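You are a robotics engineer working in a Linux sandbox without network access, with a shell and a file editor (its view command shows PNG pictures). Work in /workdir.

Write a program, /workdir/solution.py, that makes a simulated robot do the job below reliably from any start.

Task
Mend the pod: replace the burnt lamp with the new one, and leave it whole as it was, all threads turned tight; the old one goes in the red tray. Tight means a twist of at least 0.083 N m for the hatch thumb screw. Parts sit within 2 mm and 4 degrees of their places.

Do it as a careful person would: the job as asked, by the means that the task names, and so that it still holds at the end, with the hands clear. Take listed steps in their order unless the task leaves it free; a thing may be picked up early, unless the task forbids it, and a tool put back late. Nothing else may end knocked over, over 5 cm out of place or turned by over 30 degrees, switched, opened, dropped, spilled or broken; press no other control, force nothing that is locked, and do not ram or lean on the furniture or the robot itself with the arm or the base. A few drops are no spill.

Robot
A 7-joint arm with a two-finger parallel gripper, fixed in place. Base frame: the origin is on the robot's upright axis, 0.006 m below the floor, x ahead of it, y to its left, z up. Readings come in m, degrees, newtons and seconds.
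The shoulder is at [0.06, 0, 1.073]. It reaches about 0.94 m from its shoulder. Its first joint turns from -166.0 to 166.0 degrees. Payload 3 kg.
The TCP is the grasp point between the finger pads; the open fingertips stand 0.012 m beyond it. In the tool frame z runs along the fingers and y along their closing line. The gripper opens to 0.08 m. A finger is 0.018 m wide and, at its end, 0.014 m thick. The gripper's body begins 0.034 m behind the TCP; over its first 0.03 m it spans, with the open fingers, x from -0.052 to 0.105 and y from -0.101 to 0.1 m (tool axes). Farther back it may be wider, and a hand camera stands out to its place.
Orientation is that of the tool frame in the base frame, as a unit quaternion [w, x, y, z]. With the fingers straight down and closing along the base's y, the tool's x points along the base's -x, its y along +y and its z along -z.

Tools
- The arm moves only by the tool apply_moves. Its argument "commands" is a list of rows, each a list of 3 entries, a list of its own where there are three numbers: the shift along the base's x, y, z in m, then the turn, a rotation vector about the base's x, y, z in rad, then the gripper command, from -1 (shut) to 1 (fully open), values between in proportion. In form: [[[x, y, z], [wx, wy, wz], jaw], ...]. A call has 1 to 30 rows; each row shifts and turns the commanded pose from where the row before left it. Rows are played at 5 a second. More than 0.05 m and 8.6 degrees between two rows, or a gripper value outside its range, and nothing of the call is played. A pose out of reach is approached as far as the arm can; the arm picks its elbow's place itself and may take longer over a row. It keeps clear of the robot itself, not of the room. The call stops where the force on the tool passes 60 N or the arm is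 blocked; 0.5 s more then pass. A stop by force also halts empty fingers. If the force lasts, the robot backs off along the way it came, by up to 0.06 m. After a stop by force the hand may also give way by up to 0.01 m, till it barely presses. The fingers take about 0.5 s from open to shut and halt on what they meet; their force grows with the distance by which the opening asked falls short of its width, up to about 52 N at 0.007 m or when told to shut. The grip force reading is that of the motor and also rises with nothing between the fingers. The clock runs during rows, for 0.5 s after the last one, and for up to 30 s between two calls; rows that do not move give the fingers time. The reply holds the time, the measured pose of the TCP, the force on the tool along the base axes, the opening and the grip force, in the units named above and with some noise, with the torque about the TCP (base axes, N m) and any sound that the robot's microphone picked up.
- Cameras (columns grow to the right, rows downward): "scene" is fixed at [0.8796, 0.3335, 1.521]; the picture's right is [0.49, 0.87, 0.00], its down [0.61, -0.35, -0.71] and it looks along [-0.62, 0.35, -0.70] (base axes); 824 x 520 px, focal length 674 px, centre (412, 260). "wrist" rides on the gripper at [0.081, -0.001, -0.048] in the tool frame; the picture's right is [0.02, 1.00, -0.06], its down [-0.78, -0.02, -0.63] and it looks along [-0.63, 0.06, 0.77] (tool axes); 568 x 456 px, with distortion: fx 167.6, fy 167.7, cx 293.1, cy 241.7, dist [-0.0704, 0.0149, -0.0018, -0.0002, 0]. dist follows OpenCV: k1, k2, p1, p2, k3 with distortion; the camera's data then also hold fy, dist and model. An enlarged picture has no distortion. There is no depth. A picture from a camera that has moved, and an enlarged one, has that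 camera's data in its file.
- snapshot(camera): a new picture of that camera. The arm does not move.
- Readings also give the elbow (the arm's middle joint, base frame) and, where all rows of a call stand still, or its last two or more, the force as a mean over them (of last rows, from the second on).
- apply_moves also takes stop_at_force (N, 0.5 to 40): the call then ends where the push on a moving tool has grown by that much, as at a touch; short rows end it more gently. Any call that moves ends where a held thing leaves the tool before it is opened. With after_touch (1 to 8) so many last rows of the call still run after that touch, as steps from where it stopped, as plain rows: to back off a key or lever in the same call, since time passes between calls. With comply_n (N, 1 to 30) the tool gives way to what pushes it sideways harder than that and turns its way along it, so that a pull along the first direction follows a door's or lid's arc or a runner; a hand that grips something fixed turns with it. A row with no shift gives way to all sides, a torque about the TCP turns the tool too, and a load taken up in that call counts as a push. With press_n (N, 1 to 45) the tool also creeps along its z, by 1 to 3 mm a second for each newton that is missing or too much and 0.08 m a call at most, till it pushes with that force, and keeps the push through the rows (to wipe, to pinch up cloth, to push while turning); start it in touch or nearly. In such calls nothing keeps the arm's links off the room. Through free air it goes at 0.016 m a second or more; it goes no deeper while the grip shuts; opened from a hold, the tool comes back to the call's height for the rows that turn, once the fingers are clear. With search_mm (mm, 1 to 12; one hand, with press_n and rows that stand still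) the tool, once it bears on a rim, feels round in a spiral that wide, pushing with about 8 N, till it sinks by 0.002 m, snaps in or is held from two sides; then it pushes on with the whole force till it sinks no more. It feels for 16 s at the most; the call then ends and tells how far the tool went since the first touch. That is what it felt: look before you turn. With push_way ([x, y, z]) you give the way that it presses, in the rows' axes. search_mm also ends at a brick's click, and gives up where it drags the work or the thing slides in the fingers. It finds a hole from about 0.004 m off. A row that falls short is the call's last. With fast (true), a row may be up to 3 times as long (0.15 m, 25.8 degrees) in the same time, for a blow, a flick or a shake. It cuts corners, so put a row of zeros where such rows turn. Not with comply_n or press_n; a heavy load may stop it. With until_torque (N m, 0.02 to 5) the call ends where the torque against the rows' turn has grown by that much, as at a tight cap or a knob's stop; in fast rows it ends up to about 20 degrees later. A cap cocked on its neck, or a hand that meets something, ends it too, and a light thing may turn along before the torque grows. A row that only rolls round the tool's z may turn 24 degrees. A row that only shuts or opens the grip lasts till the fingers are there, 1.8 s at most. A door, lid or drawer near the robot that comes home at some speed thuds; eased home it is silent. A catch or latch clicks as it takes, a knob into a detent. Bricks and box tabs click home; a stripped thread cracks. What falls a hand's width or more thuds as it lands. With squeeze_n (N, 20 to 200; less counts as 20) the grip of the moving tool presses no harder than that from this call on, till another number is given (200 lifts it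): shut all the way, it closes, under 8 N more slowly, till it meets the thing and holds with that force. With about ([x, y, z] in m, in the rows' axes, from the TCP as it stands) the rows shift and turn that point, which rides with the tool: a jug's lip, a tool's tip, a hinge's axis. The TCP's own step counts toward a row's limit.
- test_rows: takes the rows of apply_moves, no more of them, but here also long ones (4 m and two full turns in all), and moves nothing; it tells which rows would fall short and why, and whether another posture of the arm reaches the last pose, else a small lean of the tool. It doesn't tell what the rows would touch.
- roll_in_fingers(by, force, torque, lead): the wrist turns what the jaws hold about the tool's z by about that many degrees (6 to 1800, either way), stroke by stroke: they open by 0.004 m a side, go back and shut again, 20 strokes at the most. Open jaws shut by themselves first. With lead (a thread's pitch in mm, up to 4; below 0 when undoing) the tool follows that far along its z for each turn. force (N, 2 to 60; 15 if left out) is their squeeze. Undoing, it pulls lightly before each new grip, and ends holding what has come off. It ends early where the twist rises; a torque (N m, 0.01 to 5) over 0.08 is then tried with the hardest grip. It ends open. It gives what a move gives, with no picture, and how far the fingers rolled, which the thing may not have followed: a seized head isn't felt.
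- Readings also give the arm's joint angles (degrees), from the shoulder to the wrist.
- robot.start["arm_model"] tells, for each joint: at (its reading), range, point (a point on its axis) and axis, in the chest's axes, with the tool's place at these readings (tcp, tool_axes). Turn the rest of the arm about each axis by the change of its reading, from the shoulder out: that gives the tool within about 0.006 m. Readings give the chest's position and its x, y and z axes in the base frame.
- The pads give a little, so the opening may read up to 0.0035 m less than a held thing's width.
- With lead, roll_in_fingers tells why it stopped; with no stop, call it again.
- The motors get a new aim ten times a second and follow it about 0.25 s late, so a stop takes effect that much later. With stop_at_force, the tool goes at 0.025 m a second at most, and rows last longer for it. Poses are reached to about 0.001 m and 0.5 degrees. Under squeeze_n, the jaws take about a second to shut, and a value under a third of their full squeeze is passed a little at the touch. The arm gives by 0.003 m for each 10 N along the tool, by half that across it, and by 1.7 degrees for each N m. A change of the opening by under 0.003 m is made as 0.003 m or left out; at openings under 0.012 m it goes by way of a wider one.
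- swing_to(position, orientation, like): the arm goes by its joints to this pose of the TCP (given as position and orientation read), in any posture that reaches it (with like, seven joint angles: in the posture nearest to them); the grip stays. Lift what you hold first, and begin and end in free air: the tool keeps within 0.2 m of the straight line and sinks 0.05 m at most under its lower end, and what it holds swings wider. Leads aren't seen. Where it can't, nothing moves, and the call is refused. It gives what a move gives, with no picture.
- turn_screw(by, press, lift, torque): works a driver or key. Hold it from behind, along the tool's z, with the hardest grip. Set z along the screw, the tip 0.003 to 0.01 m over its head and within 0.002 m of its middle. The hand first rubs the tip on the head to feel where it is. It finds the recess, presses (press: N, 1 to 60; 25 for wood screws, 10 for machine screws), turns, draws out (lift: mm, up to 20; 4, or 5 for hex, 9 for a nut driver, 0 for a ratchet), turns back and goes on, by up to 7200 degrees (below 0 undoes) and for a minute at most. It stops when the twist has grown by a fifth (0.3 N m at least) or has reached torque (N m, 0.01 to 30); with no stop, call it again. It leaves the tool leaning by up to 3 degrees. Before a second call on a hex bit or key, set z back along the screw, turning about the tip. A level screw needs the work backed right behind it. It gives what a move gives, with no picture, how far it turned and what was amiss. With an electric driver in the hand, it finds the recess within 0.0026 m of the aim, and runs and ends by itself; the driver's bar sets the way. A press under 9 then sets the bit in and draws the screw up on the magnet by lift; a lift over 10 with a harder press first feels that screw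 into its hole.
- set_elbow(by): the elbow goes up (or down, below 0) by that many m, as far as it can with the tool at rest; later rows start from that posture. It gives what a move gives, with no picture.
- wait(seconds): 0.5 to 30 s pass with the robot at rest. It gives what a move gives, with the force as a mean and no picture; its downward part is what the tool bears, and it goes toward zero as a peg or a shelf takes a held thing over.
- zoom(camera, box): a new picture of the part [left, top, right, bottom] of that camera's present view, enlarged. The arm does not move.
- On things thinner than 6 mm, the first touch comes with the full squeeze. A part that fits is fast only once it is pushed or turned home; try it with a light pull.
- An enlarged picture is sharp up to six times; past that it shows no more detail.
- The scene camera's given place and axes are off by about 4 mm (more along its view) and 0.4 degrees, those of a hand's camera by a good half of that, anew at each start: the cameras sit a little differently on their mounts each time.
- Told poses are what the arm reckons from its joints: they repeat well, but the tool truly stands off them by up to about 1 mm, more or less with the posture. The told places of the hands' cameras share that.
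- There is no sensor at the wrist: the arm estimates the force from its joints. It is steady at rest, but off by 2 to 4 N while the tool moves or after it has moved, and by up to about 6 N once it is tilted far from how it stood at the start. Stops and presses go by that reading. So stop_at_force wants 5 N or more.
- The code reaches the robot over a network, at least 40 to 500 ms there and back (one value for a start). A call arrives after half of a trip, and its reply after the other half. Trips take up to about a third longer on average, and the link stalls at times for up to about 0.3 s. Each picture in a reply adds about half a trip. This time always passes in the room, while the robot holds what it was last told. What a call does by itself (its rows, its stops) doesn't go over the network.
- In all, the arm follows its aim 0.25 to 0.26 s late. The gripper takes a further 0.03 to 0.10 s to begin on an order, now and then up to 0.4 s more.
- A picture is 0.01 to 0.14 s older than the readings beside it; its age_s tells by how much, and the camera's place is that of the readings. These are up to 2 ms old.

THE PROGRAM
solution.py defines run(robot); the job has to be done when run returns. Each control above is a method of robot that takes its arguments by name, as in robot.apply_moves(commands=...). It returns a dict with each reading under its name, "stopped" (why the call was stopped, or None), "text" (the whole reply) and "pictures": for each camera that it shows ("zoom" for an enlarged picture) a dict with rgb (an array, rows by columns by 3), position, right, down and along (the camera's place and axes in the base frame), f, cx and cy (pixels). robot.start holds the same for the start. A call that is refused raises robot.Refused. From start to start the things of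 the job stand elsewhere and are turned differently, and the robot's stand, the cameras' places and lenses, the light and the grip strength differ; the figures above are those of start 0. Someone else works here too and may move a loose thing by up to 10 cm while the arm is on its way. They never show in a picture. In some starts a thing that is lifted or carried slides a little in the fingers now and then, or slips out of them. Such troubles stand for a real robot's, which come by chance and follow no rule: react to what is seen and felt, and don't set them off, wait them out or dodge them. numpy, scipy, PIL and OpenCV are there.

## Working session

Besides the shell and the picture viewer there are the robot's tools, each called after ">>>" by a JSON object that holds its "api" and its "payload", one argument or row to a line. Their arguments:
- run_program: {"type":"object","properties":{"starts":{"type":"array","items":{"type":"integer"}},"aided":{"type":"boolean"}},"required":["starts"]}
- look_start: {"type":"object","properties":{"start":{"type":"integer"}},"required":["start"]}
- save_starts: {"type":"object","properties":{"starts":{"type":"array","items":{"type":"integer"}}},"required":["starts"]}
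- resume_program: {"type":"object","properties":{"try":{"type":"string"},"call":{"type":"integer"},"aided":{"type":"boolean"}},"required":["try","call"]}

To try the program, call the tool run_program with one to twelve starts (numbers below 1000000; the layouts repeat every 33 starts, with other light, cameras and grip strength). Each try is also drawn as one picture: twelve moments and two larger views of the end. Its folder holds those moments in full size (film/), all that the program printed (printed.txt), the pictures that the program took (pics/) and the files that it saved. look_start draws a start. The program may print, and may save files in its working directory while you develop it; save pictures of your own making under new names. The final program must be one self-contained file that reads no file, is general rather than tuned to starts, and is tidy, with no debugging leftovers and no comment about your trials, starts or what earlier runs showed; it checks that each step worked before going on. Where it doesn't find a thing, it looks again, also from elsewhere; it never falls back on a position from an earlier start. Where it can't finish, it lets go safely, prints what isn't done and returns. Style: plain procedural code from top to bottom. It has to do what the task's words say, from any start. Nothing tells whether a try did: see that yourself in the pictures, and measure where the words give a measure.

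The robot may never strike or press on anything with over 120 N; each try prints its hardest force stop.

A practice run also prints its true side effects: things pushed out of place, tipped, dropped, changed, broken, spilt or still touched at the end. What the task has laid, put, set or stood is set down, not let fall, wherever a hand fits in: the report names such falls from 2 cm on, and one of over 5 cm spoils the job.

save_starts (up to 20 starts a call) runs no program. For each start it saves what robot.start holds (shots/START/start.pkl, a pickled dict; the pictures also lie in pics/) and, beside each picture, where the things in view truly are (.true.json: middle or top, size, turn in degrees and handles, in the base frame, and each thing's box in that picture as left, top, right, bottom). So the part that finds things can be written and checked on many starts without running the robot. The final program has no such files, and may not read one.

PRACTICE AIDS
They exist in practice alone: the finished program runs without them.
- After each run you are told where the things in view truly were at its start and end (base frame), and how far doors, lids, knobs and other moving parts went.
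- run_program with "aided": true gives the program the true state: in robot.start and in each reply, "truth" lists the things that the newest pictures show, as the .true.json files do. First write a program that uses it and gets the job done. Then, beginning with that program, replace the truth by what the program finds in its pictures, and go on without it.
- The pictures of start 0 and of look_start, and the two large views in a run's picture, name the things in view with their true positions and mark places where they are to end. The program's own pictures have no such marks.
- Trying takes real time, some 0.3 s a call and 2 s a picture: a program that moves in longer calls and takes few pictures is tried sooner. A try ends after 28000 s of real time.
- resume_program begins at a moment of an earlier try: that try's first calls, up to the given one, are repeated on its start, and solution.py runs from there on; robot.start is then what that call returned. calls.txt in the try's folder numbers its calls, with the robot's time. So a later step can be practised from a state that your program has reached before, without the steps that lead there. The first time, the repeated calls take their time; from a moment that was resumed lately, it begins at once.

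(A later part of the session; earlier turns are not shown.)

```bash
cd /workdir && cat src/3_motion.py src/4_find.py
```

```text
# ------------------------------------------------------------------ moving

def call(control, **arguments):
    JOB["reading"] = getattr(JOB["robot"], control)(**arguments)
    JOB["heard"] += "".join(line for line in JOB["reading"]["text"].splitlines() if "heard" in line)
    return JOB["reading"]


def hand():
    w, x, y, z = JOB["reading"]["orientation"]
    return pose(JOB["reading"]["position"], Rotation.from_quat([x, y, z, w]).as_matrix())


def upward_force():
    return call("wait", seconds=0.5)["ft_force"][2]


def fingers_down(position, yaw):
    """The tool upright, with its x (the camera's side) at this yaw."""
    return pose(position, turn(yaw * UP) @ np.diag([1.0, -1.0, -1.0]))


def outward(position):
    way = (position - JOB["shoulder"]) * [1, 1, 0]
    return way / length(way)


def bearing(position):
    return np.arctan2(*outward(position)[1::-1])


def spare_reach(T):
    """How much farther the arm could stretch at this pose of the tool."""
    wrist = T[:3, 3] - 0.207 * T[:3, 2] - JOB["shoulder"]
    along = wrist @ T[:3, 2]
    return 0.716 - np.hypot(along, length(wrist - along * T[:3, 2]) - 0.088)


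def leaned(T, most=30):
    """The pose with the fingers pointing outward just enough for the arm to reach it."""
    for _ in range(4 * most):
        if spare_reach(T) < 0:
            T = swung(T, T[:3, 3], np.radians(0.25) * np.cross(outward(T[:3, 3]), UP))
    return T


def pulled_in(T):
    for _ in range(200):
        if spare_reach(T) < 0:
            T = pose(-2 * MM * outward(T[:3, 3])) @ T
    return T


def lean_and_yaw(T):
    """The tool's lean as a rotation vector, and its yaw in the range that the last joint can follow."""
    axis = np.cross(-UP, T[:3, 2])
    lean = axis * np.arctan2(length(axis), -T[2, 2]) / max(length(axis), 1e-9)
    lowest = bearing(T[:3, 3]) - np.radians(315)
    return lean, lowest + (yaw_of(turn(-lean) @ T[:3, :3]) - lowest) % (2 * np.pi)


def wrist_allows(T):
    return -285 < np.degrees(lean_and_yaw(T)[1] - bearing(T[:3, 3])) < 15


def follow(poses, rest=0, **options):
    """Plays one row a pose, and rest still rows; False where a force or the arm's reach ended it early."""
    poses = list(poses) + [poses[-1]] * rest
    for first in range(0, len(poses), 30):
        batch = poses[first:first + 30]
        rows = [[(B[:3, 3] - A[:3, 3]).tolist(), turn_between(A, B).tolist(), JOB["jaw"]]
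                for A, B in zip([JOB["aim"]] + batch, batch)]
        reading = call("apply_moves", commands=rows, **options)
        cut_short = bool(reading["stopped"]) or "out of reach" in reading["text"]
        JOB["aim"] = hand() if cut_short or "press_n" in options else batch[-1]
        if cut_short:
            return False
    return True


def path(start, goal, step):
    (lean0, yaw0), (lean1, yaw1) = lean_and_yaw(start), lean_and_yaw(goal)
    count = int(max(apart(start, goal) / step, (abs(yaw1 - yaw0) + length(lean1 - lean0)) / 0.13)) + 1
    return [pose(start[:3, 3] + t * (goal[:3, 3] - start[:3, 3]), turn(lean0 + t * (lean1 - lean0)))
            @ fingers_down((0, 0, 0), yaw0 + t * (yaw1 - yaw0)) for t in np.arange(1, count + 1) / count]


def move(goal, step=0.02, rest=1):
    return follow(path(JOB["aim"], goal, step), rest)


def feel(goal, step=1.5 * MM, force=6):
    """Moves slowly to the goal; True where it touched something on the way."""
    return not follow(path(JOB["aim"], goal, step), stop_at_force=force)


def settle(goal, within=0.3 * MM):
    """Moves to a pose in free air and works off the small error that the joints' friction leaves."""
    for _ in range(5):
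        if not move(goal, rest=2) or (apart(hand(), goal) < within and length(turn_between(hand(), goal)) < 0.006):
            break
        JOB["aim"] = pose(goal[:3, 3] + 0.45 * (hand()[:3, 3] - goal[:3, 3]),
                          turn(0.45 * turn_between(goal, hand())) @ goal[:3, :3])


def travel(goal, headroom=0.05):
    """Goes up over the pod's top, across, and down to the goal."""
    height = JOB["pod"][2, 3] + headroom
    start, poses = JOB["aim"], []
    for corner in [raised(T, max(0.0, height - T[2, 3])) for T in (start, goal)] + [goal]:
        poses += [pulled_in(T) for T in path(start, corner, 0.025)]
        start = corner
    return follow(poses + [goal], rest=1)


def open_to(width):
    JOB["jaw"] = float(min(1.0, width / 0.04 - 1))
    follow([JOB["aim"]], rest=1)


def shut():
    JOB["jaw"] = -1.0
    follow([JOB["aim"]], rest=1, squeeze_n=20)
    follow([JOB["aim"]], rest=1, squeeze_n=200)


def holds(width):
    return -4 * MM < JOB["reading"]["width"] - width * JOB["size"] < 2.5 * MM


def snapshot(camera):
    return view_of(JOB["robot"].snapshot(camera=camera)["pictures"][camera], camera == "wrist")


def close_up(point, radius):
    """An enlarged picture from the hand camera of what lies round a point."""
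    lens = dict(JOB["lens"], told=hand() @ inverse(JOB["lens"]["hand"]) @ JOB["lens"]["told"])
    half = np.clip(lens["focal"][0] * radius / length(point - camera_of(lens)[:3, 3]), 40, 180)
    u, v = pixels(lens, point).clip(half, np.array(lens["log"].shape[1::-1]) - half)
    box = [int(u - half), int(v - half), int(u + half), int(v + half)]
    return view_of(JOB["robot"].zoom(camera="wrist", box=box)["pictures"]["zoom"], True)


# ---------------------------------------------------------- finding things

def on(T, point):
    """The pose T shifted to a point of its shape."""
    return T @ pose(np.asarray(point) * JOB["size"])


def over_pod(x, y, z, yaw=0):
    """The tool upright at a place given in mm from the pod's origin, turned by yaw degrees from its nose."""
    return fingers_down(carry(JOB["pod"], np.array([x, y, z]) * MM), yaw_of(JOB["pod"]) + np.radians(yaw))


def board_height():
    return on(JOB["pod"], BOARD_TOP)[2, 3]


def grounds():
    return [("wood", board_height()), ("table", board_height() - BOARD_THICKNESS)]


def overview(point, height=0.19):
    """A wide picture from high over a point, with the camera on the robot's side."""
    above = np.r_[point[:2], JOB["pod"][2, 3] + height] + 0.02 * outward(point)
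    travel(pulled_in(fingers_down(above, bearing(point) - np.radians(160))), headroom=0.1)
    return snapshot("wrist")


def two_views(point, radius):
    views = []
    for yaw in bearing(point) - np.radians([130, 20]):
        above = np.r_[point[:2], JOB["pod"][2, 3] + 0.05]
        travel(pulled_in(fingers_down(above, yaw) @ pose((-0.03, 0, 0))))
        views.append(close_up(point, radius))
    return views


def lookouts(point):
    return [point] + [carry(JOB["pod"], (x, y, 0)) for x, y in ((0.2, -0.08), (0, -0.1), (-0.2, -0.04), (0, 0.1))]


def spot_pod():
    """The shut pod's pose to a few mm, from the scene camera and then from above."""
    for attempt in range(5):
        if attempt:
            aside = swung(JOB["aim"], JOB["shoulder"], 0.35 * attempt * (-1) ** attempt * UP)
            move(pose((0.4 - length((aside[:3, 3] - JOB["shoulder"])[:2])) * outward(aside[:3, 3])) @ aside)
        for camera in ("scene", "wrist"):
            first = snapshot(camera)
            T = search(first, SHUT_POD_LOOKS, camera_of(first)[2, 3] - np.geomspace(0.15, 1.4, 45))[0][1]
            score, JOB["pod"] = polish([first], SHUT_POD_LOOKS, T, 0.015)
            if score < 0.8:
                continue
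            second = overview(JOB["pod"][:3, 3])
            T = search(second, SHUT_POD_LOOKS, JOB["pod"][2, 3] + np.linspace(-0.06, 0.06, 13))[0][1]
            score, JOB["pod"] = polish([second], SHUT_POD_LOOKS, T, 0.004)
            if score > 0.8:
                return True
    return False


def survey():
    """Measures the shut pod from all sides, which also gives its size and the hand camera's true seat."""
    parts = BANDS + STAND + HANDLE + WINDOWS + placed(SCREW, SCREW_TOP)
    for _ in range(3):
        JOB.update(mount=np.eye(4), size=1.0)
        if not spot_pod():
            return False
        views = [close_up(JOB["pod"][:3, 3] - 0.03 * UP, 0.13)]
        for x, y, z, yaw, pitch in ((20, 0, 55, -180, 0), (0, 0, 45, -90, 0), (0, -30, 50, -90, -25),
                                    (0, 0, 45, 45, 0), (-50, 0, 80, 0, 0), (0, 0, 45, 0, 0)):
            T = pulled_in(over_pod(x, y, z, yaw) @ pose(rotation=turn((0, np.radians(pitch), 0))))
            if wrist_allows(T):
                move(T, rest=2)
                views.append(close_up(carry(JOB["pod"], (0.012, 0, 0)), 0.065))
            if len(views) == 2:
                JOB["pod"] = fit(views, JOB["pod"], parts, STANDS, 12 * MM)[0]
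        for reach in (8 * MM, 3 * MM):
            JOB["pod"] = fit(views, JOB["pod"], parts, STANDS, reach, calibrate=True)[0]
        if min(fit([view], JOB["pod"], parts, FIXED, MM)[1] for view in views) > 0.5:
            JOB["around"] = overview(JOB["pod"][:3, 3])
            JOB["leaflet"] = leaflet_points(JOB["around"])
            return True
        move(raised(JOB["aim"], 0.15))
    return False


def see_pod(parts, x=0):
    """Goes over the pod and measures where it stands now; searches for it where it has been moved."""
    for attempt in range(4):
        travel(pulled_in(over_pod(x, 0, 60 if JOB["jaw"] == -1 else 45)))
        if follow_pod(parts):
            return True
        view = overview(lookouts(JOB["pod"][:3, 3])[attempt])
        score, T = search(view, POD_LOOKS, [JOB["pod"][2, 3]])[0]
        if score > 0.7:
            JOB["pod"] = T
    return False


def follow_pod(parts):
    """Measures the pod from where the hand is, if it has shifted by no more than a few mm."""
    JOB["view"] = close_up(carry(JOB["pod"], (0.012, 0, 0)), 0.075)
    T, share = max((fit([JOB["view"]], JOB["pod"], BANDS + STAND + parts, SLIDES, reach) for reach in (2 * MM, 7 * MM)),
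                   key=lambda result: result[1])
    if share > 0.55:
        JOB["pod"] = T
    return share > 0.55


def see_screw(view):
    """How far the thumb screw's top is above where it sits when screwed home, or None."""
    fits = [fit([view], raised(on(JOB["pod"], SCREW_TOP), height), SCREW, UPRIGHT_SHIFT, 2 * MM)
            for height in np.arange(0, 13, 3) * MM]
    T, share = max(fits, key=lambda result: result[1])
    return T[2, 3] - on(JOB["pod"], SCREW_TOP)[2, 3] if share > 0.5 else None


def chroma(view, points):
    colours = colours_at(view, pixels(view, points))
    return np.stack([colours[..., 0] - colours[..., 1], colours[..., 1] - colours[..., 2]], -1)


def off_wood(view, points):
    """How the colour at these points differs from that of the board round the pod."""
    wood = chroma(view, carry(JOB["pod"], corners(np.linspace(-120, 120, 25), (-70, -60, -50, 50), [-73])))
    return chroma(view, points) - np.median(wood, 0)


def behind_pod(view, points):
    to_pod = inverse(JOB["pod"])
    eye, points = carry(to_pod, camera_of(view)[:3, 3]), carry(to_pod, points)
    return hidden_by(HULL_ROOM * 1.1, eye, points) | hidden_by(corners(both(90), both(45), (-80, -60)), eye, points)


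def leaflet_points(view):
    """Points on the leaflet: a steep wall from where its paper begins behind the pod."""
    away = JOB["pod"][:3, 1] * np.sign(JOB["pod"][:3, 1] @ outward(JOB["pod"][:3, 3]))
    points = [np.zeros((0, 3))]
    for x in np.arange(-0.3, 0.35, 0.008):
        line = on(JOB["pod"], BOARD_TOP + (x, 0, -BOARD_THICKNESS))[:3, 3] + np.arange(0.02, 0.3, 0.002)[:, None] * away
        tint = off_wood(view, line)
        paper = (tint[:, 0] > -0.33) & (tint[:, 0] < 0) & (tint[:, 1] < -0.17) & ~behind_pod(view, line)
        starts = np.nonzero(np.convolve(paper, np.ones(7), "valid") == 7)[0]
        if len(starts):
            points.append(line[starts[0]] + np.arange(0, 0.2, 0.01)[:, None] * (UP + 0.35 * away))
    return np.vstack(points)


def find_tray(view):
    """The red tray's pose and the half lengths of its rim, or None."""
    tint = view["log"] @ np.float32(TINTS["red"])
    shapes = cv2.findContours((tint > 0.85).astype(np.uint8), cv2.RETR_EXTERNAL, cv2.CHAIN_APPROX_NONE)[0]
    for shape in sorted(shapes, key=cv2.contourArea, reverse=True)[:5]:
        rim = on_level(view, shape[:, 0], board_height() + 12 * MM)
        middle, sides, angle = cv2.minAreaRect((rim[:, :2] / MM).astype(np.float32))
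        T = level_pose(np.r_[np.array(middle) * MM, board_height()], np.radians(angle))
        if 55 < min(sides) and max(sides) < 125 and apart(T, JOB["pod"]) < 0.6 and in_picture(view, shape, 1).all():
            return T, np.array(sides) * MM / 2
    return None


def find_lamp(near, burnt):
    """The pose of a lamp that lies on the board or the table, or None."""
    parts = BURNT_LAMP[:1] if burnt else NEW_LAMP + BULBS
    for lookout in lookouts(near):
        view = overview(lookout, 0.13)
        found = [item for name, height in grounds() for item in search(view, lamp_looks(name, burnt), [height])
                 if spare_reach(leaned(fingers_down(item[1][:3, 3], 0))) >= 0]
        score, T = max(found, key=lambda item: item[0], default=(0, None))
        if score < 0.5:
            continue
        views = two_views(T[:3, 3], 0.055)
        T = fit(views, T, parts[:1], STANDS, 8 * MM)[0]
        T, share = fit(views, T, parts, STANDS, 2 * MM)
        if share > 0.6 and abs(T[2, 3] - board_height()) < 0.02:
            score, block = search(views[-1], BLOCK_LOOKS, [board_height()])[0]
            block, share = fit(views, block, BLOCK, SLIDES)
            if score > 0.5 and share > 0.4:
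                JOB["block"] = block
            return T
    return None


def find_hatch():
    """The pose of the hatch where it stands beside the pod, or None."""
    T = JOB["hatch"]
    for lookout in lookouts(T[:3, 3]):
        travel(pulled_in(fingers_down(np.r_[T[:2, 3], JOB["pod"][2, 3] + 0.03], yaw_of(T))))
        T, share = fit([close_up(T[:3, 3], 0.07)], T, HATCH + placed(SCREW, SCREW_TOP), SLIDES, 6 * MM)
        if share > 0.55:
            return T
        view = overview(lookout)
        T = max((search(view, hatch_looks(name), [height + HATCH_DEPTH * JOB["size"]])[0] for name, height in grounds()),
                key=lambda item: item[0])[1]
    return None


# ------------------------------------------------------- room for the hand

def filled(T, half_length, half_width, low, high):
    axes = [np.linspace(a, b, int((b - a) / (5 * MM)) + 2) / MM
            for a, b in (both(half_length), both(half_width), (low, high))]
    return carry(T, corners(*axes))


def obstacles():
    """Points on the open pod and on the other things that the hand must keep off."""
    xs = np.r_[np.linspace(-135, -57, 18), np.linspace(-55, 55, 20), np.linspace(57, 126, 20)][:, None]
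    radii = 1.06 * np.interp(xs, (-135, -115, -114, -83, 81, 109, 110, 120, 126), (16, 12, 18, 24.2, 24.2, 18, 15, 10, 0))
    angles = np.radians(np.arange(-20, 201, 12))
    heights = np.minimum(radii * np.sin(angles) - 25, np.where(np.abs(xs) < 56, -17, 0))
    hull = np.stack(np.broadcast_arrays(xs, radii * np.cos(angles), heights), -1).reshape(-1, 3) * MM
    stand = corners(np.linspace(-82, 82, 30), both(40), (-70, -62))
    post = corners((31, 43), both(6), [-5])
    points = [carry(JOB["pod"], np.vstack([hull, stand, post]) * JOB["size"]), JOB["leaflet"]]
    if "block" in JOB:
        points.append(filled(JOB["block"], 11 * MM * JOB["size"], 11 * MM * JOB["size"], 4 * MM, 14.5 * MM))
    if "hatch" in JOB:
        points.append(filled(JOB["hatch"], 58 * MM, 25 * MM, -20 * MM, 0))
        points.append(filled(JOB["hatch"], 46 * MM, 8 * MM, 12 * MM, 13 * MM))
    return np.vstack(points)


def gap_to(boxes, T, points):
    local = carry(inverse(T), points)
    return min(np.maximum(box.min(0) - local, local - box.max(0)).max(1).min() for box in boxes)


def free_spot(half_length, half_width, tool_height, wishes):
    """A pose on bare board near one of the wishes (x, y, yaw in the pod's frame) with room for the hand."""
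    view, points = overview(JOB["pod"][:3, 3]), obstacles()
    footprint = corners(np.linspace(-half_length - 5, half_length + 5, 17),
                        np.linspace(-half_width - 5, half_width + 5, 9), [0])
    body = corners(both(half_length), both(half_width), (0, 40))
    options = []
    for x, y, yaw in wishes:
        for shift in corners(np.arange(-60, 61, 10), np.arange(-60, 61, 4), [0]):
            T = on(JOB["pod"], BOARD_TOP) @ level_pose(np.array([x, y, 0]) * MM + shift, np.radians(yaw))
            stains = (length(off_wood(view, carry(T, footprint)) * [1, 0.6]) - 0.17).clip(0, 0.3)
            options.append((stains.mean() * 20 + length(shift) + 0.3 * length(T[:2, 3] - JOB["shoulder"][:2]), T))
    for _, T in sorted(options, key=lambda item: item[0]):
        tool = fingers_down(T[:3, 3] + tool_height * UP, yaw_of(T))
        if (spare_reach(tool) > 0 and wrist_allows(tool) and gap_to([body], T, points) > 6 * MM
                and gap_to(hand_boxes(0.045), tool, points) > 6 * MM):
            return T
    return None


def lamp_grip(lamp):
    """The least awkward pose of the tool, and its opening, for taking a lamp that lies about; or None."""
    points, options = obstacles(), []
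    dice = np.random.default_rng(0)
    for quarter in range(4):
        half_width, half_length = np.roll([7.57 * MM, 17.22 * MM], quarter) * JOB["size"]
        opening = 2 * half_width + 8 * MM
        tries = dice.uniform(-1, 1, (900, 5)) * (dice.uniform(size=(900, 5)) < 0.6)
        for shift, sink, pitch, roll, yaw in tries * [min(half_length - 2 * MM, 10 * MM), 3 * MM, 0.6, 0.2, 0.25]:
            T = (fingers_down(lamp[:3, 3], yaw_of(lamp) + quarter * np.pi / 2) @ pose((shift, 0, abs(sink) - 6.5 * MM))
                 @ pose(rotation=turn((roll, pitch, yaw))) @ pose((0, 0, -FINGERTIP)))
            cost = quarter % 2 + 30 * abs(shift) + 50 * abs(sink) + 2 * abs(pitch) + 5 * abs(roll) + 3 * abs(yaw)
            options.append((cost, T, opening))
    options = [option for option in sorted(options, key=lambda item: item[0])
               if spare_reach(option[1]) > 0 and wrist_allows(option[1])
               and carry(option[1], np.vstack(hand_boxes(option[2])))[:, 2].min() > lamp[2, 3] + 1.5 * MM]
    for room in (3 * MM, 1 * MM, -2 * MM):
        for _, T, opening in options:
            if gap_to(hand_boxes(opening), T, points) > room:
                return T, opening
    return None
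```

```bash
cd /workdir && cat src/5_steps.py; cat dev/build.py dev/debug.py; cat dev/lg; cat dev/off.py; cat dev/ov.py
```

```text
# --------------------------------------------------------------- the steps

def in_hand(T, parts, radius):
    """Measures a held thing that is expected at T; gives its pose in the tool frame, or None."""
    JOB["view"] = close_up(T[:3, 3], radius)
    T, share = fit([JOB["view"]], T, parts, IN_FINGERS)
    return inverse(hand()) @ T if share > 0.5 else None


def reach_screw(height):
    """Puts the open fingers round the screw's head."""
    T = leaned(fingers_down(on(JOB["pod"], SCREW_TOP)[:3, 3] + (height + 3 * MM) * UP, yaw_of(JOB["pod"])))
    open_to(0.028)
    settle(raised(T, 0.016))
    return not feel(T, 2 * MM)


def roll(**arguments):
    reading = call("roll_in_fingers", **arguments)
    JOB["aim"] = hand()
    JOB["jaw"] = -1.0 if reading["width"] < 0.018 else reading["width"] / 0.04 - 1
    return reading["stopped"] or ""


def undo_screw():
    for _ in range(8):
        if not see_pod(HANDLE):
            return False
        height = see_screw(JOB["view"])
        if height is None or not reach_screw(height):
            continue
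        if "come off" in roll(by=-1800, force=30, lead=-0.8):
            height = see_screw(close_up(hand()[:3, 3] - 8 * MM * UP, 0.02))
            feel(raised(JOB["aim"], -5 * MM if height is None else 5.3 * MM - height), 0.7 * MM, 5)
            open_to(0.028)
            return True
    return False


def grip_hatch(hatch):
    """Takes the hatch by its handle; gives its pose in the tool frame, or None."""
    T = leaned(on(hatch, (-8 * MM, 0, 14.4 * MM)) @ fingers_down((0, 0, 0), 0))
    open_to(0.026)
    settle(raised(T, 0.016))
    if feel(T, 2 * MM) and apart(hand(), T) > 3 * MM:
        return None
    shut()
    if not holds(HANDLE_WIDTH):
        open_to(0.026)
        return None
    return inverse(hand()) @ hatch


def set_down(goal):
    """Lowers what is held till it rests at about the goal, and lets go."""
    move(raised(goal, 8 * MM), 0.01)
    touched = feel(raised(goal, -12 * MM), 1 * MM, 5)
    move(raised(JOB["aim"], 0.5 * MM))
    open_to(JOB["reading"]["width"] + 0.012)
    move(raised(JOB["aim"], 0.025), 0.01)
    return touched


def take_hatch_off():
    for _ in range(3):
        spot = free_spot(59, 25, 39 * MM, [(5, -76, 0), (5, 76, 0)])
        if spot is None or not see_pod(HANDLE):
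            return False
        held = grip_hatch(JOB["pod"])
        if held is None:
            continue
        move(raised(JOB["aim"], 0.012), 1.5 * MM)
        move(raised(JOB["aim"], 0.02), 4 * MM)
        in_hand(hand() @ held, HATCH + placed(SCREW, SCREW_TOP), 0.075)
        JOB["hatch"] = on(spot, HATCH_DEPTH * UP)
        goal = JOB["hatch"] @ inverse(held)
        travel(raised(goal, 0.03), 0.06)
        in_hand(hand() @ held, HATCH + placed(SCREW, SCREW_TOP), 0.075)
        set_down(goal)
        return True
    return False


def pry_lamp_out():
    """Levers the burnt lamp off its blade, since a straight pull would lift the pod; gives its pose in the tool frame."""
    if not see_pod(POST, -30):
        return None
    lamp, share = fit([close_up(on(JOB["pod"], SEAT)[:3, 3], 0.04)], on(JOB["pod"], SEAT), BURNT_LAMP, SLIDES)
    if share < 0.4:
        return None
    T = leaned(fingers_down(lamp[:3, 3] + 19 * MM * UP, yaw_of(JOB["pod"])))
    open_to(0.026)
    settle(raised(T, 0.014))
    if feel(T) and apart(hand(), T) > 2 * MM:
        return None
    shut()
    if not holds(LAMP_WIDTH):
        open_to(0.026)
        return None
    held = inverse(hand()) @ lamp
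    JOB["heard"] = ""
    heel, start = on(lamp, (-16 * MM, 0, 0))[:3, 3], JOB["aim"]
    for degrees in range(2, 25, 2):
        follow([swung(start, heel, -np.radians(degrees - k) * JOB["pod"][:3, 1]) for k in (1, 0)])
        if "pop" in JOB["heard"]:
            break
    move(raised(JOB["aim"], 0.008), 2 * MM)
    move(raised(start, 0.03), 5 * MM)
    return held


def scrap_burnt_lamp():
    held = pry_lamp_out()
    if held is None:
        return False
    tray = find_tray(JOB["around"]) or find_tray(snapshot("scene"))
    points = obstacles()
    options = [leaned(fingers_down(tray[0][:3, 3] + 23 * MM * UP, yaw)) for yaw in np.radians(np.arange(0, 360, 10))]
    goal = max((T for T in options if wrist_allows(T)), key=lambda T: min(0.02, gap_to(hand_boxes(0.03), T, points))
               - 0.002 * length(turn_between(T, JOB["aim"])))
    travel(raised(goal, 0.07))
    tray = find_tray(snapshot("wrist"))
    goal[:2, 3] = tray[0][:2, 3]
    return set_down(goal)


def pick_new_lamp():
    """Takes the new lamp square across its width; gives its pose in the tool frame, or None."""
    near = carry(JOB["pod"], (0.2, -0.05, 0))
    for _ in range(6):
        lamp = find_lamp(near, False)
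        if lamp is None:
            return None
        plan = lamp_grip(lamp)
        if plan is None:
            return None
        T, opening = plan
        square = opening < 0.03 and abs(T[2, 0]) < 0.06
        spot = None if square else free_spot(25, 25, 19 * MM, [(-130, -110, -90), (130, -110, -90), (-180, -100, 0), (180, -100, 0)])
        open_to(opening)
        travel(T @ pose((0, 0, -0.035)))
        now, share = fit([close_up(lamp[:3, 3], 0.04)], lamp, NEW_LAMP + BULBS, SLIDES)
        near = lamp[:3, 3]
        if share < 0.6:
            continue
        T = now @ inverse(lamp) @ T
        settle(T @ pose((0, 0, -0.012)))
        if feel(T) and apart(hand(), T) > 2 * MM:
            continue
        shut()
        if hand()[:3, 0] @ now[:3, 0] < 0:
            now = now @ level_pose((0, 0, 0), np.pi)
        held = inverse(hand()) @ now
        move(T @ pose((0, 0, -0.035)), 8 * MM)
        if square:
            return in_hand(hand() @ pose(held[:3, 3] * [1, 0, 1]) @ fingers_down((0, 0, 0), 0), NEW_LAMP + BULBS, 0.03)
        goal = spot @ inverse(held)
        goal = swung(goal, spot[:3, 3], (yaw_of(spot) - yaw_of(goal)) * UP)
        travel(raised(goal, 0.03))
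        set_down(goal)
        near = spot[:3, 3]
    return None


def press(force, rows=6):
    follow([JOB["aim"]] * rows, press_n=force)


def fit_new_lamp():
    held = pick_new_lamp()
    if held is None or not see_pod(POST + placed(SOCKET, SEAT), -35):
        return False
    seat = on(JOB["pod"], SEAT)
    move(leaned(raised(seat, 0.016) @ inverse(held)), 0.01)
    held = in_hand(hand() @ held, NEW_LAMP + BULBS, 0.03)
    goal = leaned(seat @ inverse(held))
    settle(raised(goal, 0.009))
    JOB["heard"] = ""
    feel(goal, 1 * MM)
    for force in (10, 20, 30, 38, 45):
        press(force)
        if "snap" in JOB["heard"]:
            break
    press(1)
    open_to(0.026)
    move(raised(JOB["aim"], 0.03), 0.01)
    return "snap" in JOB["heard"]


def put_hatch_back():
    hatch = find_hatch()
    held = grip_hatch(hatch)
    move(raised(JOB["aim"], 0.02), 5 * MM)
    held = in_hand(hand() @ held, HATCH + placed(SCREW, SCREW_TOP), 0.075)
    travel(leaned(raised(JOB["pod"], 0.035) @ inverse(held)), 0.06)
    follow_pod([])
    held = in_hand(hand() @ held, HATCH + placed(SCREW, SCREW_TOP), 0.075)

    def tool(x, z, pitch):
        return leaned(JOB["pod"] @ pose((x * MM, 0, z * MM * JOB["size"]), turn((0, np.radians(pitch), 0))) @ inverse(held))

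    settle(tool(-2, 26, 3.5))
    for waypoint in ((-2, 16.5, 3.5), (0.4, 16.5, 3.5), (0.4, 11, 0), (0, 9, 0), (0, -3, 0)):
        if feel(tool(*waypoint), 0.8 * MM):
            break
    open_to(0.026)
    move(raised(JOB["aim"], 0.03), 0.01)
    return True


def tighten_screw():
    for _ in range(8):
        if not see_pod(HANDLE):
            return False
        height = see_screw(JOB["view"])
        if height is None or not reach_screw(height):
            continue
        if "torque" in roll(by=1800, force=20, lead=0.8, torque=0.12):
            see_pod(HANDLE)
            see_screw(JOB["view"])
            return True
    return False


def run(robot):
    JOB.clear()
    JOB.update(robot=robot, reading=robot.start, heard="", jaw=1.0, size=1.0, mount=np.eye(4))
    JOB["shoulder"] = np.add(robot.start["chest position"], robot.start["arm_model"]["point"][1])
    JOB["aim"] = hand()
    JOB["lens"] = snapshot("wrist")
    steps = [("find the pod", survey),
             ("undo the thumb screw", undo_screw),
             ("take the hatch off", take_hatch_off),
             ("put the burnt lamp in the red tray", scrap_burnt_lamp),
             ("fit the new lamp", fit_new_lamp),
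             ("put the hatch back", put_hatch_back),
             ("tighten the thumb screw", tighten_screw)]
    for number, (_, step) in enumerate(steps):
        if not step():
            print("Not done:", "; ".join(name for name, _ in steps[number:]))
            break
    move(pulled_in(raised(JOB["aim"], 0.1)))
import sys,glob,re,pickle
import numpy as np
src=''.join(open(f).read() for f in sorted(glob.glob('/workdir/src/[0-9]*.py')))
if len(sys.argv)>1 and sys.argv[1]=='clean':
    open('/workdir/solution.py','w').write(src); sys.exit()
names=re.findall(r'^def (\w+)',''.join(open(f).read() for f in sorted(glob.glob('/workdir/src/[4-9]*.py'))),re.M)
steps="survey undo_screw take_hatch_off scrap_burnt_lamp fit_new_lamp put_hatch_back tighten_screw".split()
skip=set(open('/workdir/dev/skip.txt').read().split())
quiet=[n for n in "see_screw find_tray lamp_grip leaflet_points".split() if n in names]+['search']
loud=[n for n in names if n not in skip and n not in steps and n not in quiet]
res=b''; extra=''
if len(sys.argv)>2:
    J=pickle.load(open(sys.argv[1],'rb'))
    for k,v in J.items():
        if isinstance(v,dict) and 'log' in v: v['log']=np.zeros(v['log'].shape[:2]+(0,),np.float32)
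    res=pickle.dumps(J); extra='\n'+open(sys.argv[2]).read()
open('/workdir/solution.py','w').write(src+'\n_LOUD=%r\n_QUIET=%r\n_SAVE=True\n_RESUME=%r\n'%(loud,quiet,res)+open('/workdir/dev/debug.py').read()+extra)


# ======================= development wrapper =======================
import pickle as _pk, time as _tm, traceback as _tb
from PIL import Image as _Im
_D = {"n": 0, "k": 0, "truth": {}, "log": open("log.txt", "w"), "depth": 0}
def _log(*a):
    print("  " * _D["depth"], *a, file=_D["log"], flush=True)
def _fmt(x):
    if isinstance(x, np.ndarray) and x.shape == (4, 4):
        e = Rotation.from_matrix(x[:3, :3] @ (np.diag([1., -1, -1]) if x[2, 2] < 0 else np.eye(3))).as_euler("ZYX", degrees=True)
        return "[%.1f %.1f %.1f|%.1f %.1f %.1f]" % (*(x[:3, 3] * 1000), *e)
    if isinstance(x, (tuple, list)) and len(x) < 7: return "(" + " ".join(_fmt(y) for y in x) + ")"
    if isinstance(x, (float, np.floating)): return "%.4f" % x
    if isinstance(x, np.ndarray): return str(np.round(x, 4).tolist()) if x.size < 5 else "arr%s" % (x.shape,)
    if isinstance(x, (dict, list)): return "."
    return str(x)
class _Proxy:
    def __init__(s, r): s.r = r; s.start = r.start; s.Refused = r.Refused
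    def __getattr__(s, name):
        def f(**k):
            r = getattr(s.r, name)(**k); _D["n"] += 1
            if "position" in r:
                w, x, y, z = r["orientation"]; T = pose(r["position"], Rotation.from_quat([x, y, z, w]).as_matrix())
                ex = [l[:70] for l in r["text"].split("\n") if l.split(":")[0] not in ("time","position","orientation","ft_force","torque","width","grip_force","joint angles","elbow","chest position","chest axes","mean force","stops so far","joints allow a turn about the tool's z of")]
                _log("#%d %s%s t%.0f" % (_D["n"], name[:4], {a: (len(b) if a == "commands" else b) for a, b in k.items()}.values().__repr__()[12:-1], r["time"]), "pod" + _fmt(inverse(JOB["pod"]) @ T) if "pod" in JOB else _fmt(T), "F", r["ft_force"], "T", r["torque"], "w%.1f" % (r["width"] * 1000), ex or "")
            t = r.get("truth")
            for th in (t["things"] if isinstance(t, dict) else t or []):
                if "centre" not in th or "duster" in th["name"]: continue
                v = (th["centre"], th.get("yaw"), th.get("tilt"), th.get("foot_top_z"))
                if _D["truth"].get(th["name"]) != v:
                    _D["truth"][th["name"]] = v; _log("      TRUE", th["name"], *v)
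            return r
        return f
def _wrap(name, quiet=False):
    g = globals()[name]
    def f(*a, **k):
        if name in _STEPS:
            _pk.dump({k: v for k, v in JOB.items() if k not in ("robot", "view")}, open("job_%d_%s.pkl" % (_D["n"], name), "wb")) if _SAVE else None
        if not quiet: _log(">", name, "#%d" % _D["n"]); _D["depth"] += 1
        r = g(*a, **k)
        if not quiet: _D["depth"] -= 1
        _log("<", name, _fmt(r[:2] if name == "search" else r))
        return r
    globals()[name] = f
_fit = fit
def fit(views, T, parts, freedom, *a, **k):
    T2, share = _fit(views, T, parts, freedom, *a, **k)
    _D["k"] += 1
    _log("fit%d" % _D["k"], _tb.extract_stack()[-2].name, "%.2f" % share, _fmt(T2), "d", _fmt(inverse(T) @ T2), ("size %.4f mount %s" % (JOB["size"], _fmt(JOB["mount"]))) if k.get("calibrate") else "")
    _D.setdefault("fits", []).append(dict(k=_D["k"], views=[{a: b for a, b in v.items() if a != "log"} for v in views], T0=T, T=T2, parts=parts, freedom=freedom, share=share, size=JOB["size"], mount=JOB["mount"], args=a, who=_tb.extract_stack()[-2].name))
    return T2, share
_view_of = view_of
def view_of(p, h):
    v = _view_of(p, h); v["call"] = _D["n"]
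    _D.setdefault("views", {})[_D["n"]] = dict({a: b for a, b in v.items() if a != "log"}, job={k: JOB.get(k) for k in ("pod", "size", "mount", "shoulder")})
    return v
_STEPS = "survey undo_screw take_hatch_off scrap_burnt_lamp fit_new_lamp put_hatch_back tighten_screw".split()
for _n in _STEPS + _LOUD: _wrap(_n)
for _n in _QUIET: _wrap(_n, True)
_run = run
def run(robot):
    t = _tm.process_time()
    try:
        if _RESUME:
            JOB.update(_pk.loads(_RESUME)); JOB["robot"] = _Proxy(robot); _after()
        else:
            _run(_Proxy(robot))
    except Exception:
        _log(_tb.format_exc()); print(_tb.format_exc()[-400:])
    _pk.dump((_D.get("fits"), _D.get("views")), open("fits.pkl", "wb"))
    print("calls", _D["n"], "sim %.0f" % JOB["reading"]["time"], "cpu %.0f" % (_tm.process_time() - t))
#!/bin/bash
# lg run from_regex [to_regex] [filter-out regex]
awk -v a="$2" -v b="${3:-NEVERMATCH}" '$0~a{p=1} p{print} p&&$0~b{exit}' /workdir/runs/$1/log.txt | sed 's/  */ /g; s/, / /g; s/stopped in row \([0-9]*\): the force on the tool changed.*aske/TOUCH\1/; s/ -\?0\.0 -\?0\.0\]/]/g' | grep -v -E "${4:-NEVERMATCH}" | cut -c1-200
import glob,pickle,json,time,sys
from PIL import Image
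for f in sorted(glob.glob('/workdir/src/[0-9]*.py')): exec(compile(open(f).read(),f,'exec'))
np.set_printoptions(precision=4,suppress=True,linewidth=200)
JOB.update(size=1.0,mount=np.eye(4),reading={'width':0.08})
_h=[np.eye(4)]
def hand(): return _h[0]
def V(c,H=None,w=0.08):
    if 'tcp' in c: H=pose(c['tcp'],c['R']); w=c['width']
    _h[0]=H; JOB['reading']['width']=w
    v=view_of(c,H is not None); v['rgb']=c['rgb']; return v
def L(f): return pickle.load(open('/workdir/runs/'+f+'.pkl','rb'))
def start(n):
    s=pickle.load(open(f'/workdir/shots/{n}/start.pkl','rb')); w,x,y,z=s['orientation']
    t={}
    for k in ('scene','wrist'):
        for th in json.load(open(f'/workdir/shots/{n}/pics/000_{k}.true.json'))['things']: t[th['name']]=th
    return V(s['pictures']['scene']),V(s['pictures']['wrist'],pose(s['position'],Rotation.from_quat([x,y,z,w]).as_matrix())),t
STARTS=sorted(int(p.split('/')[-1]) for p in glob.glob('/workdir/shots/*'))
def draw(view,T,parts,im=None):
    if im is None: im=np.clip(np.exp(view['log'])-12,0,255).astype(np.uint8)
    c=edges(view,T,parts,0.0007)
    if c:
        S,N,Q,ok,sc=c; uv=pixels(view,carry(T,S)); e=np.abs(((uv-Q)*N).sum(1))
        for p,o,d,s in zip(uv,ok,e,sc): cv2.circle(im,(int(round(p[0])),int(round(p[1]))),1,(0,255,0) if o and d<max(1,.00035*s) else (255,0,255),-1)
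    return im
def tile(ims,cols,out='c',w=None):
    if w: ims=[cv2.resize(i,(w,int(i.shape[0]*w/i.shape[1])),interpolation=cv2.INTER_AREA) for i in ims]
    h=max(i.shape[0] for i in ims); w=max(i.shape[1] for i in ims); W=np.zeros((h*((len(ims)+cols-1)//cols),w*cols,3),np.uint8)
    for n,i in enumerate(ims): W[n//cols*h:n//cols*h+i.shape[0],n%cols*w:n%cols*w+i.shape[1]]=i
    Image.fromarray(W).save('/workdir/pics/'+out+'.png')
import os
_ord={}
def rundir(r): return sorted(glob.glob(f'/workdir/runs/{r}'))[-1]
def loadview(d,v):
    if d not in _ord: _ord[d]=dict(zip(sorted(pickle.load(open(d+'/fits.pkl','rb'))[1])[::-1],sorted(glob.glob(d+'/pics/*.png'),key=lambda p:int(p.split('/')[-1].split('_')[0]))[::-1]))
    f=_ord[d][v['call']]; v=dict(v)
    v['rgb']=np.array(Image.open(f).convert('RGB')); v['log']=np.log(cv2.GaussianBlur(v['rgb'].astype(np.float32),(0,0),0.8)+12); return v
def fits(r,sel=None):
    d=rundir(r); F,W=pickle.load(open(d+'/fits.pkl','rb')); out=[]
    for f in F:
        if sel is None or f['k'] in sel or f['who'] in sel:
            f['views']=[loadview(d,v) for v in f['views']]; f['run']=d.split('/')[-1]; out.append(f)
    return out
def getview(r,n):
    d=rundir(r); F,W=pickle.load(open(d+'/fits.pkl','rb')); v=loadview(d,W[n]); JOB.update(v['job']); return v
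def use(f): JOB.update(size=f['size'],mount=f['mount'])
def fmt(x):
    e = Rotation.from_matrix(x[:3, :3] @ (np.diag([1., -1, -1]) if x[2, 2] < 0 else np.eye(3))).as_euler("ZYX", degrees=True)
    return "[%.1f %.1f %.1f|%.1f %.1f %.1f]" % (*(x[:3, 3] * 1000), *e)
def label(im,s): cv2.putText(im,s,(4,16),0,0.55,(0,0,0),3); cv2.putText(im,s,(4,16),0,0.55,(255,255,0),1); return im
exec(open('/workdir/dev/off.py').read())
ims=[]
for a in sys.argv[1:]:
    r,ks=a.split(':')
    for f in fits(r,[int(k) if k.isdigit() else k for k in ks.split(',')]):
        use(f)
        for v in f['views'][:2]: ims.append(label(draw(v,f['T'],f['parts']),'%s %d %s %.2f'%(f['run'],f['k'],f['who'],f['share'])))
tile(ims,min(3,len(ims)))
```

```bash
cd /workdir && ls runs | tail -20; ls runs/018_start0; cat dev/skip.txt; cat dev/x1.py; python -c "
import json
d=json.load(open('shots/0/pics/000_scene.true.json'))
for t in d['things']: print(t)
print({k:v for k,v in d.items() if k!='things'})
"
```

```text
012_start0
013_start0
014_start0
015_start0
016_start0
016_start1
016_start14
016_start15
016_start2
016_start3
016_start5
016_start9
017_start0
018_start0
018_start1
018_start14
018_start15
019_start0
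020_start0
021_start0
calls.txt
film
film.png
fits.pkl
job_104_fit_new_lamp.pkl
job_139_put_hatch_back.pkl
job_165_tighten_screw.pkl
job_19_undo_screw.pkl
job_1_survey.pkl
job_50_take_hatch_off.pkl
job_74_scrap_burnt_lamp.pkl
log.txt
pics
printed.txt
solution.py
on over_pod board_height grounds lookouts chroma off_wood behind_pod filled obstacles gap_to run press roll overview two_views
def _after():
    call("wait", seconds=0.5); JOB["aim"] = hand(); JOB["jaw"] = -0.3; JOB["heard"] = ""
    def pr(tag):
        r = JOB["reading"]; JOB["robot"].zoom(camera="wrist", box=[0, 0, 400, 400])
        s, p = _D["truth"]["hatch thumb screw"][1], _D["truth"].get("engine pod", [0, 0])[1]
        print(tag, "hand %.1f" % np.degrees(yaw_of(hand())), "T", r["torque"][2], "Fz", r["ft_force"][2], "screw", s, "pod", p, "rel", s - p, JOB["heard"], (r["stopped"] or "")[:20])
    def spin(d, n, **k):
        a = JOB["aim"]; follow([swung(a, a[:3, 3], -np.radians(d) * (i + 1) / n * UP) for i in range(n)], **k)
    see_pod(HANDLE); reach_screw(-0.001)
    shut()
    spin(-90, 15); pr("back")
    for tq in (0.03, 0.05, 0.08, 0.1, 0.12, 0.15, 0.2):
        spin(120, 30, until_torque=tq); pr(tq)
        s, p = _D["truth"]["hatch thumb screw"][1], _D["truth"].get("engine pod", [0, 0])[1]
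        spin(-((175 - (s - p) + 180) % 360 - 180), 18)
    spin(80, 15)
    press(20); pr("press")
    for k in range(14):
        spin(8, 2, press_n=20); pr(k)
    press(1); open_to(0.028); pr("open")
{'name': 'pod hatch', 'centre': [0.322, 0.677, 0.82], 'size': [0.113, 0.048, 0.037], 'yaw': -4.0, 'tilt': 0, 'foot_top_z': [0.802, 0.839], 'box': [398, 254, 463, 325]}
{'name': 'new lamp', 'centre': [0.517, 0.602, 0.76], 'size': [0.034, 0.015, 0.012], 'yaw': 35.0, 'tilt': 0, 'foot_top_z': [0.754, 0.767], 'box': [441, 423, 471, 448]}
{'name': 'hatch thumb screw', 'centre': [0.359, 0.674, 0.827], 'size': [0.015, 0.015, 0.023], 'yaw': 3.0, 'tilt': 0, 'foot_top_z': [0.816, 0.839], 'box': [436, 289, 448, 301]}
{'name': 'red tray', 'top': [0.088, 0.696, 0.758], 'size': [0.086, 0.069], 'yaw': -167.0}
{'time_s': 0.0}
```

View /workdir/start0/pics/000_scene.png

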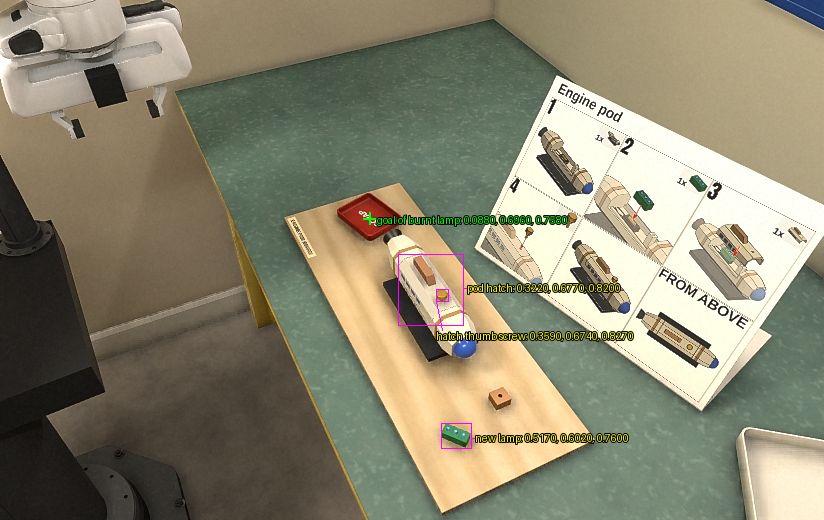

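```bash
cd /workdir && dev/lg 018_start15 "> take_hatch_off" | head -70; cat runs/018_start15/printed.txt
```

```text
 > take_hatch_off #52
 > free_spot #52
 #53 appl[30] t258 pod[-0.0 -3.2 191.2|-76.3 0.0 -0.1] F [0.6 -0.8 -1.0] T [-0.09 0.23 -0.02] w28.0 
 #54 appl[1] t258 pod[-0.0 -3.2 190.9|-76.3 0.0 -0.1] F [0.5 -0.9 -1.0] T [-0.09 0.22 -0.02] w28.0 
 < free_spot [685.5 327.8 744.5|-56.4]
 > see_pod #55
 #56 appl[15] t263 pod[0.0 -0.8 46.4|0.2 -0.1 -0.1] F [0.6 -0.4 -0.2] T [-0.06 0.13 0.01] w28.0 
 > follow_pod #56
 fit37 <genexpr> 0.82 [763.9 361.9 818.3|-56.3] d [-0.1 0.2 0.0|0.1] 
 fit38 <genexpr> 0.82 [763.9 361.9 818.3|-56.3] d [-0.1 0.2 0.0|0.1] 
 < follow_pod True
 < see_pod True
 > grip_hatch #57
 #58 appl[2] t264 pod[-0.0 -1.0 46.5|0.1 -0.1 -0.1] F [0.6 -0.4 -0.3] T [-0.06 0.12 0.02] w25.0 
 #59 appl[3] t265 pod[-7.9 -1.0 31.6|0.1 -0.1 -0.1] F [1.7 0.1 -0.7] T [-0.01 0.06 -0.05] w25.0 
 #60 appl[3] t267 pod[-7.7 0.1 31.8|0.1 -0.1 -0.1] F [1.7 0.6 -0.4] T [-0.09 0.07 -0.02] w25.0 
 #61 appl[3] t268 pod[-8.6 -0.2 30.8|0.1 -0.1 -0.1] F [2.1 0.3 -0.5] T [-0.2 0.18 -0.09] w25.0 
 #62 appl[3] t269 pod[-7.6 0.0 30.7|0.1 -0.1 -0.1] F [2.0 0.5 -0.8] T [-0.08 0.28 -0.22] w25.0 
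 #63 appl[3] t270 pod[-7.6 -0.1 30.8|0.1 0.1 0.4] F [1.0 0.4 -0.8] T [-0.07 0.13 -0.11] w25.0 
 #64 appl[9 6] t273 pod[-7.9 -0.4 13.9|0.1 0.1 0.4] F [0.9 0.1 -1.1] T [-0.13 0.12 0.0] w25.0 
 #65 appl[2 20] t275 pod[-8.1 -0.1 14.3|0.1] F [1.1 0.5 -0.6] T [-0.12 0.14 -0.06] w12.0 
 TRUE pod hatch [0.764 0.362 0.812] -56.0 0 [0.793 0.831]
 #66 appl[2 200] t276 pod[-8.2 -0.2 14.3|0.1] F [1.1 0.5 -0.5] T [-0.12 0.14 -0.07] w11.5 
 < grip_hatch [8.2 -0.2 14.3|0.1]
 #67 appl[10] t279 pod[-8.2 -0.8 26.1|0.1] F [1.1 0.1 -1.8] T [-0.1 0.16 -0.08] w0.0 ['stopped in row 10: the held thing left the tool; the commanded pose is']
 TRUE pod hatch [0.764 0.362 0.812] -57.0 0 [0.793 0.831]
 TRUE hatch thumb screw [0.784 0.331 0.823] 63.0 0 [0.811 0.835]
 #68 appl[7] t281 pod[-8.4 -0.7 46.2|0.1] F [1.1 -0.5 -2.5] T [-0.1 0.03 -0.21] w0.0 
 > in_hand #68
 fit39 in_hand 0.58 [761.1 365.3 819.1|-56.5] d [-4.2 0.0 -31.1|-0.2] 
 < in_hand [4.0 -0.2 45.4|0.3]
 #70 appl[10] t284 pod[-23.4 -84.6 -4.7|0.1] F [0.3 0.8 -1.1] T [-0.14 -0.02 0.0] w0.0 
 > in_hand #70
 fit40 in_hand 0.00 [685.3 330.6 802.8|-56.2 0.5 0.0] d [-2.4 1.6 3.6|0.0 0.5 0.0] 
 < in_hand None
 > set_down #71
 #72 appl[4] t286 pod[-22.8 -83.4 -23.0|0.1 0.0 0.8] F [-0.1 0.4 4.0] T [0.19 -0.14 0.01] w0.0 
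 #73 appl[21 5] t287 pod[-22.7 -83.4 -22.7|-0.0 -0.1 0.7] F [0.8 0.4 1.0] T [0.03 -0.06 -0.15] w0.0 ['TOUCH3']
 #74 appl[2] t288 pod[-23.7 -84.4 -22.6|-0.0 -0.1 0.6] F [1.1 -0.1 1.7] T [0.0 -0.11 -0.01] w0.0 
 TRUE pod hatch [0.763 0.362 0.812] -57.0 0 [0.793 0.831]
 #75 appl[2] t289 pod[-23.7 -84.4 -22.1|-0.0 -0.2 0.4] F [0.0 -0.2 0.3] T [0.01 -0.06 -0.05] w12.0 
 #76 appl[4] t291 pod[-23.2 -84.3 1.9|-0.0 -0.1 0.2] F [0.0 0.7 -0.8] T [-0.11 -0.02 -0.17] w12.0 
 < set_down True
 < take_hatch_off True
 > scrap_burnt_lamp #76
 > pry_lamp_out #76
 > see_pod #76
 #77 appl[9] t293 pod[-30.6 -1.5 43.7|-0.1 0.2 -0.5] F [0.8 0.0 -1.2] T [-0.07 0.05 -0.03] w12.0 
 > follow_pod #77
 fit41 <genexpr> 0.49 [763.8 361.7 818.3|-56.3] d [0.1 -0.2 -0.0|0.0] 
 fit42 <genexpr> 0.49 [763.8 361.7 818.3|-56.3] d [0.1 -0.2 -0.0|0.0] 
 < follow_pod False
 #79 appl[17] t298 pod[0.1 -3.2 189.2|-76.3 0.2 -0.9] F [0.2 0.3 -1.4] T [-0.14 0.06 -0.04] w12.0 
 < search ((0.9530 [763.2 362.6 818.3|-56.6]) (0.7601 [1202.5 881.0 818.3|-104.3]))
 #81 appl[15] t302 pod[-29.4 -1.2 44.4|0.2 0.0 -0.9] F [1.0 -0.8 0.0] T [0.01 0.05 -0.04] w12.0 
 > follow_pod #81
 fit43 <genexpr> 0.49 [764.0 361.8 818.3|-56.2] d [1.1 0.2 -0.0|0.4] 
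 fit44 <genexpr> 0.49 [764.0 361.8 818.3|-56.2] d [1.1 0.2 -0.0|0.4] 
 < follow_pod False
 #83 appl[19] t307 pod[208.6 -62.9 188.9|-91.9 -0.0 -0.8] F [0.4 -0.7 0.0] T [0.06 0.03 0.04] w12.0 
 < search ((0.9322 [761.7 361.3 818.3|-57.2]) (0.8014 [759.0 365.6 818.3|122.2]))
 #85 appl[17] t312 pod[-29.3 -1.4 43.3|-0.1 -0.2 -0.8] F [0.4 -1.0 0.0] T [0.06 0.0 -0.1] w12.0 
 > follow_pod #85
 fit45 <genexpr> 0.52 [763.8 361.6 818.3|-56.5] d [0.9 2.0 0.0|0.7] 
 fit46 <genexpr> 0.52 [763.8 361.6 818.3|-56.5] d [0.9 2.0 0.0|0.7] 
 < follow_pod False
 #87 appl[17] t316 pod[3.3 -81.1 188.3|-76.4 0.3 -0.7] F [1.2 -0.7 -1.5] T [-0.04 0.08 -0.02] w12.0 
 < search ((0.9443 [762.0 361.7 818.3|-56.8]) (0.7400 [1253.5 907.8 818.3|-109.1]))
 #89 appl[15] t320 pod[-28.6 -0.7 44.0|-0.0 0.2 -0.9] F [2.0 0.0 -0.3] T [0.01 0.17 -0.14] w12.0 
 > follow_pod #89
Not done: put the burnt lamp in the red tray; fit the new lamp; put the hatch back; tighten the thumb screw
calls 93 sim 327 cpu 10
```

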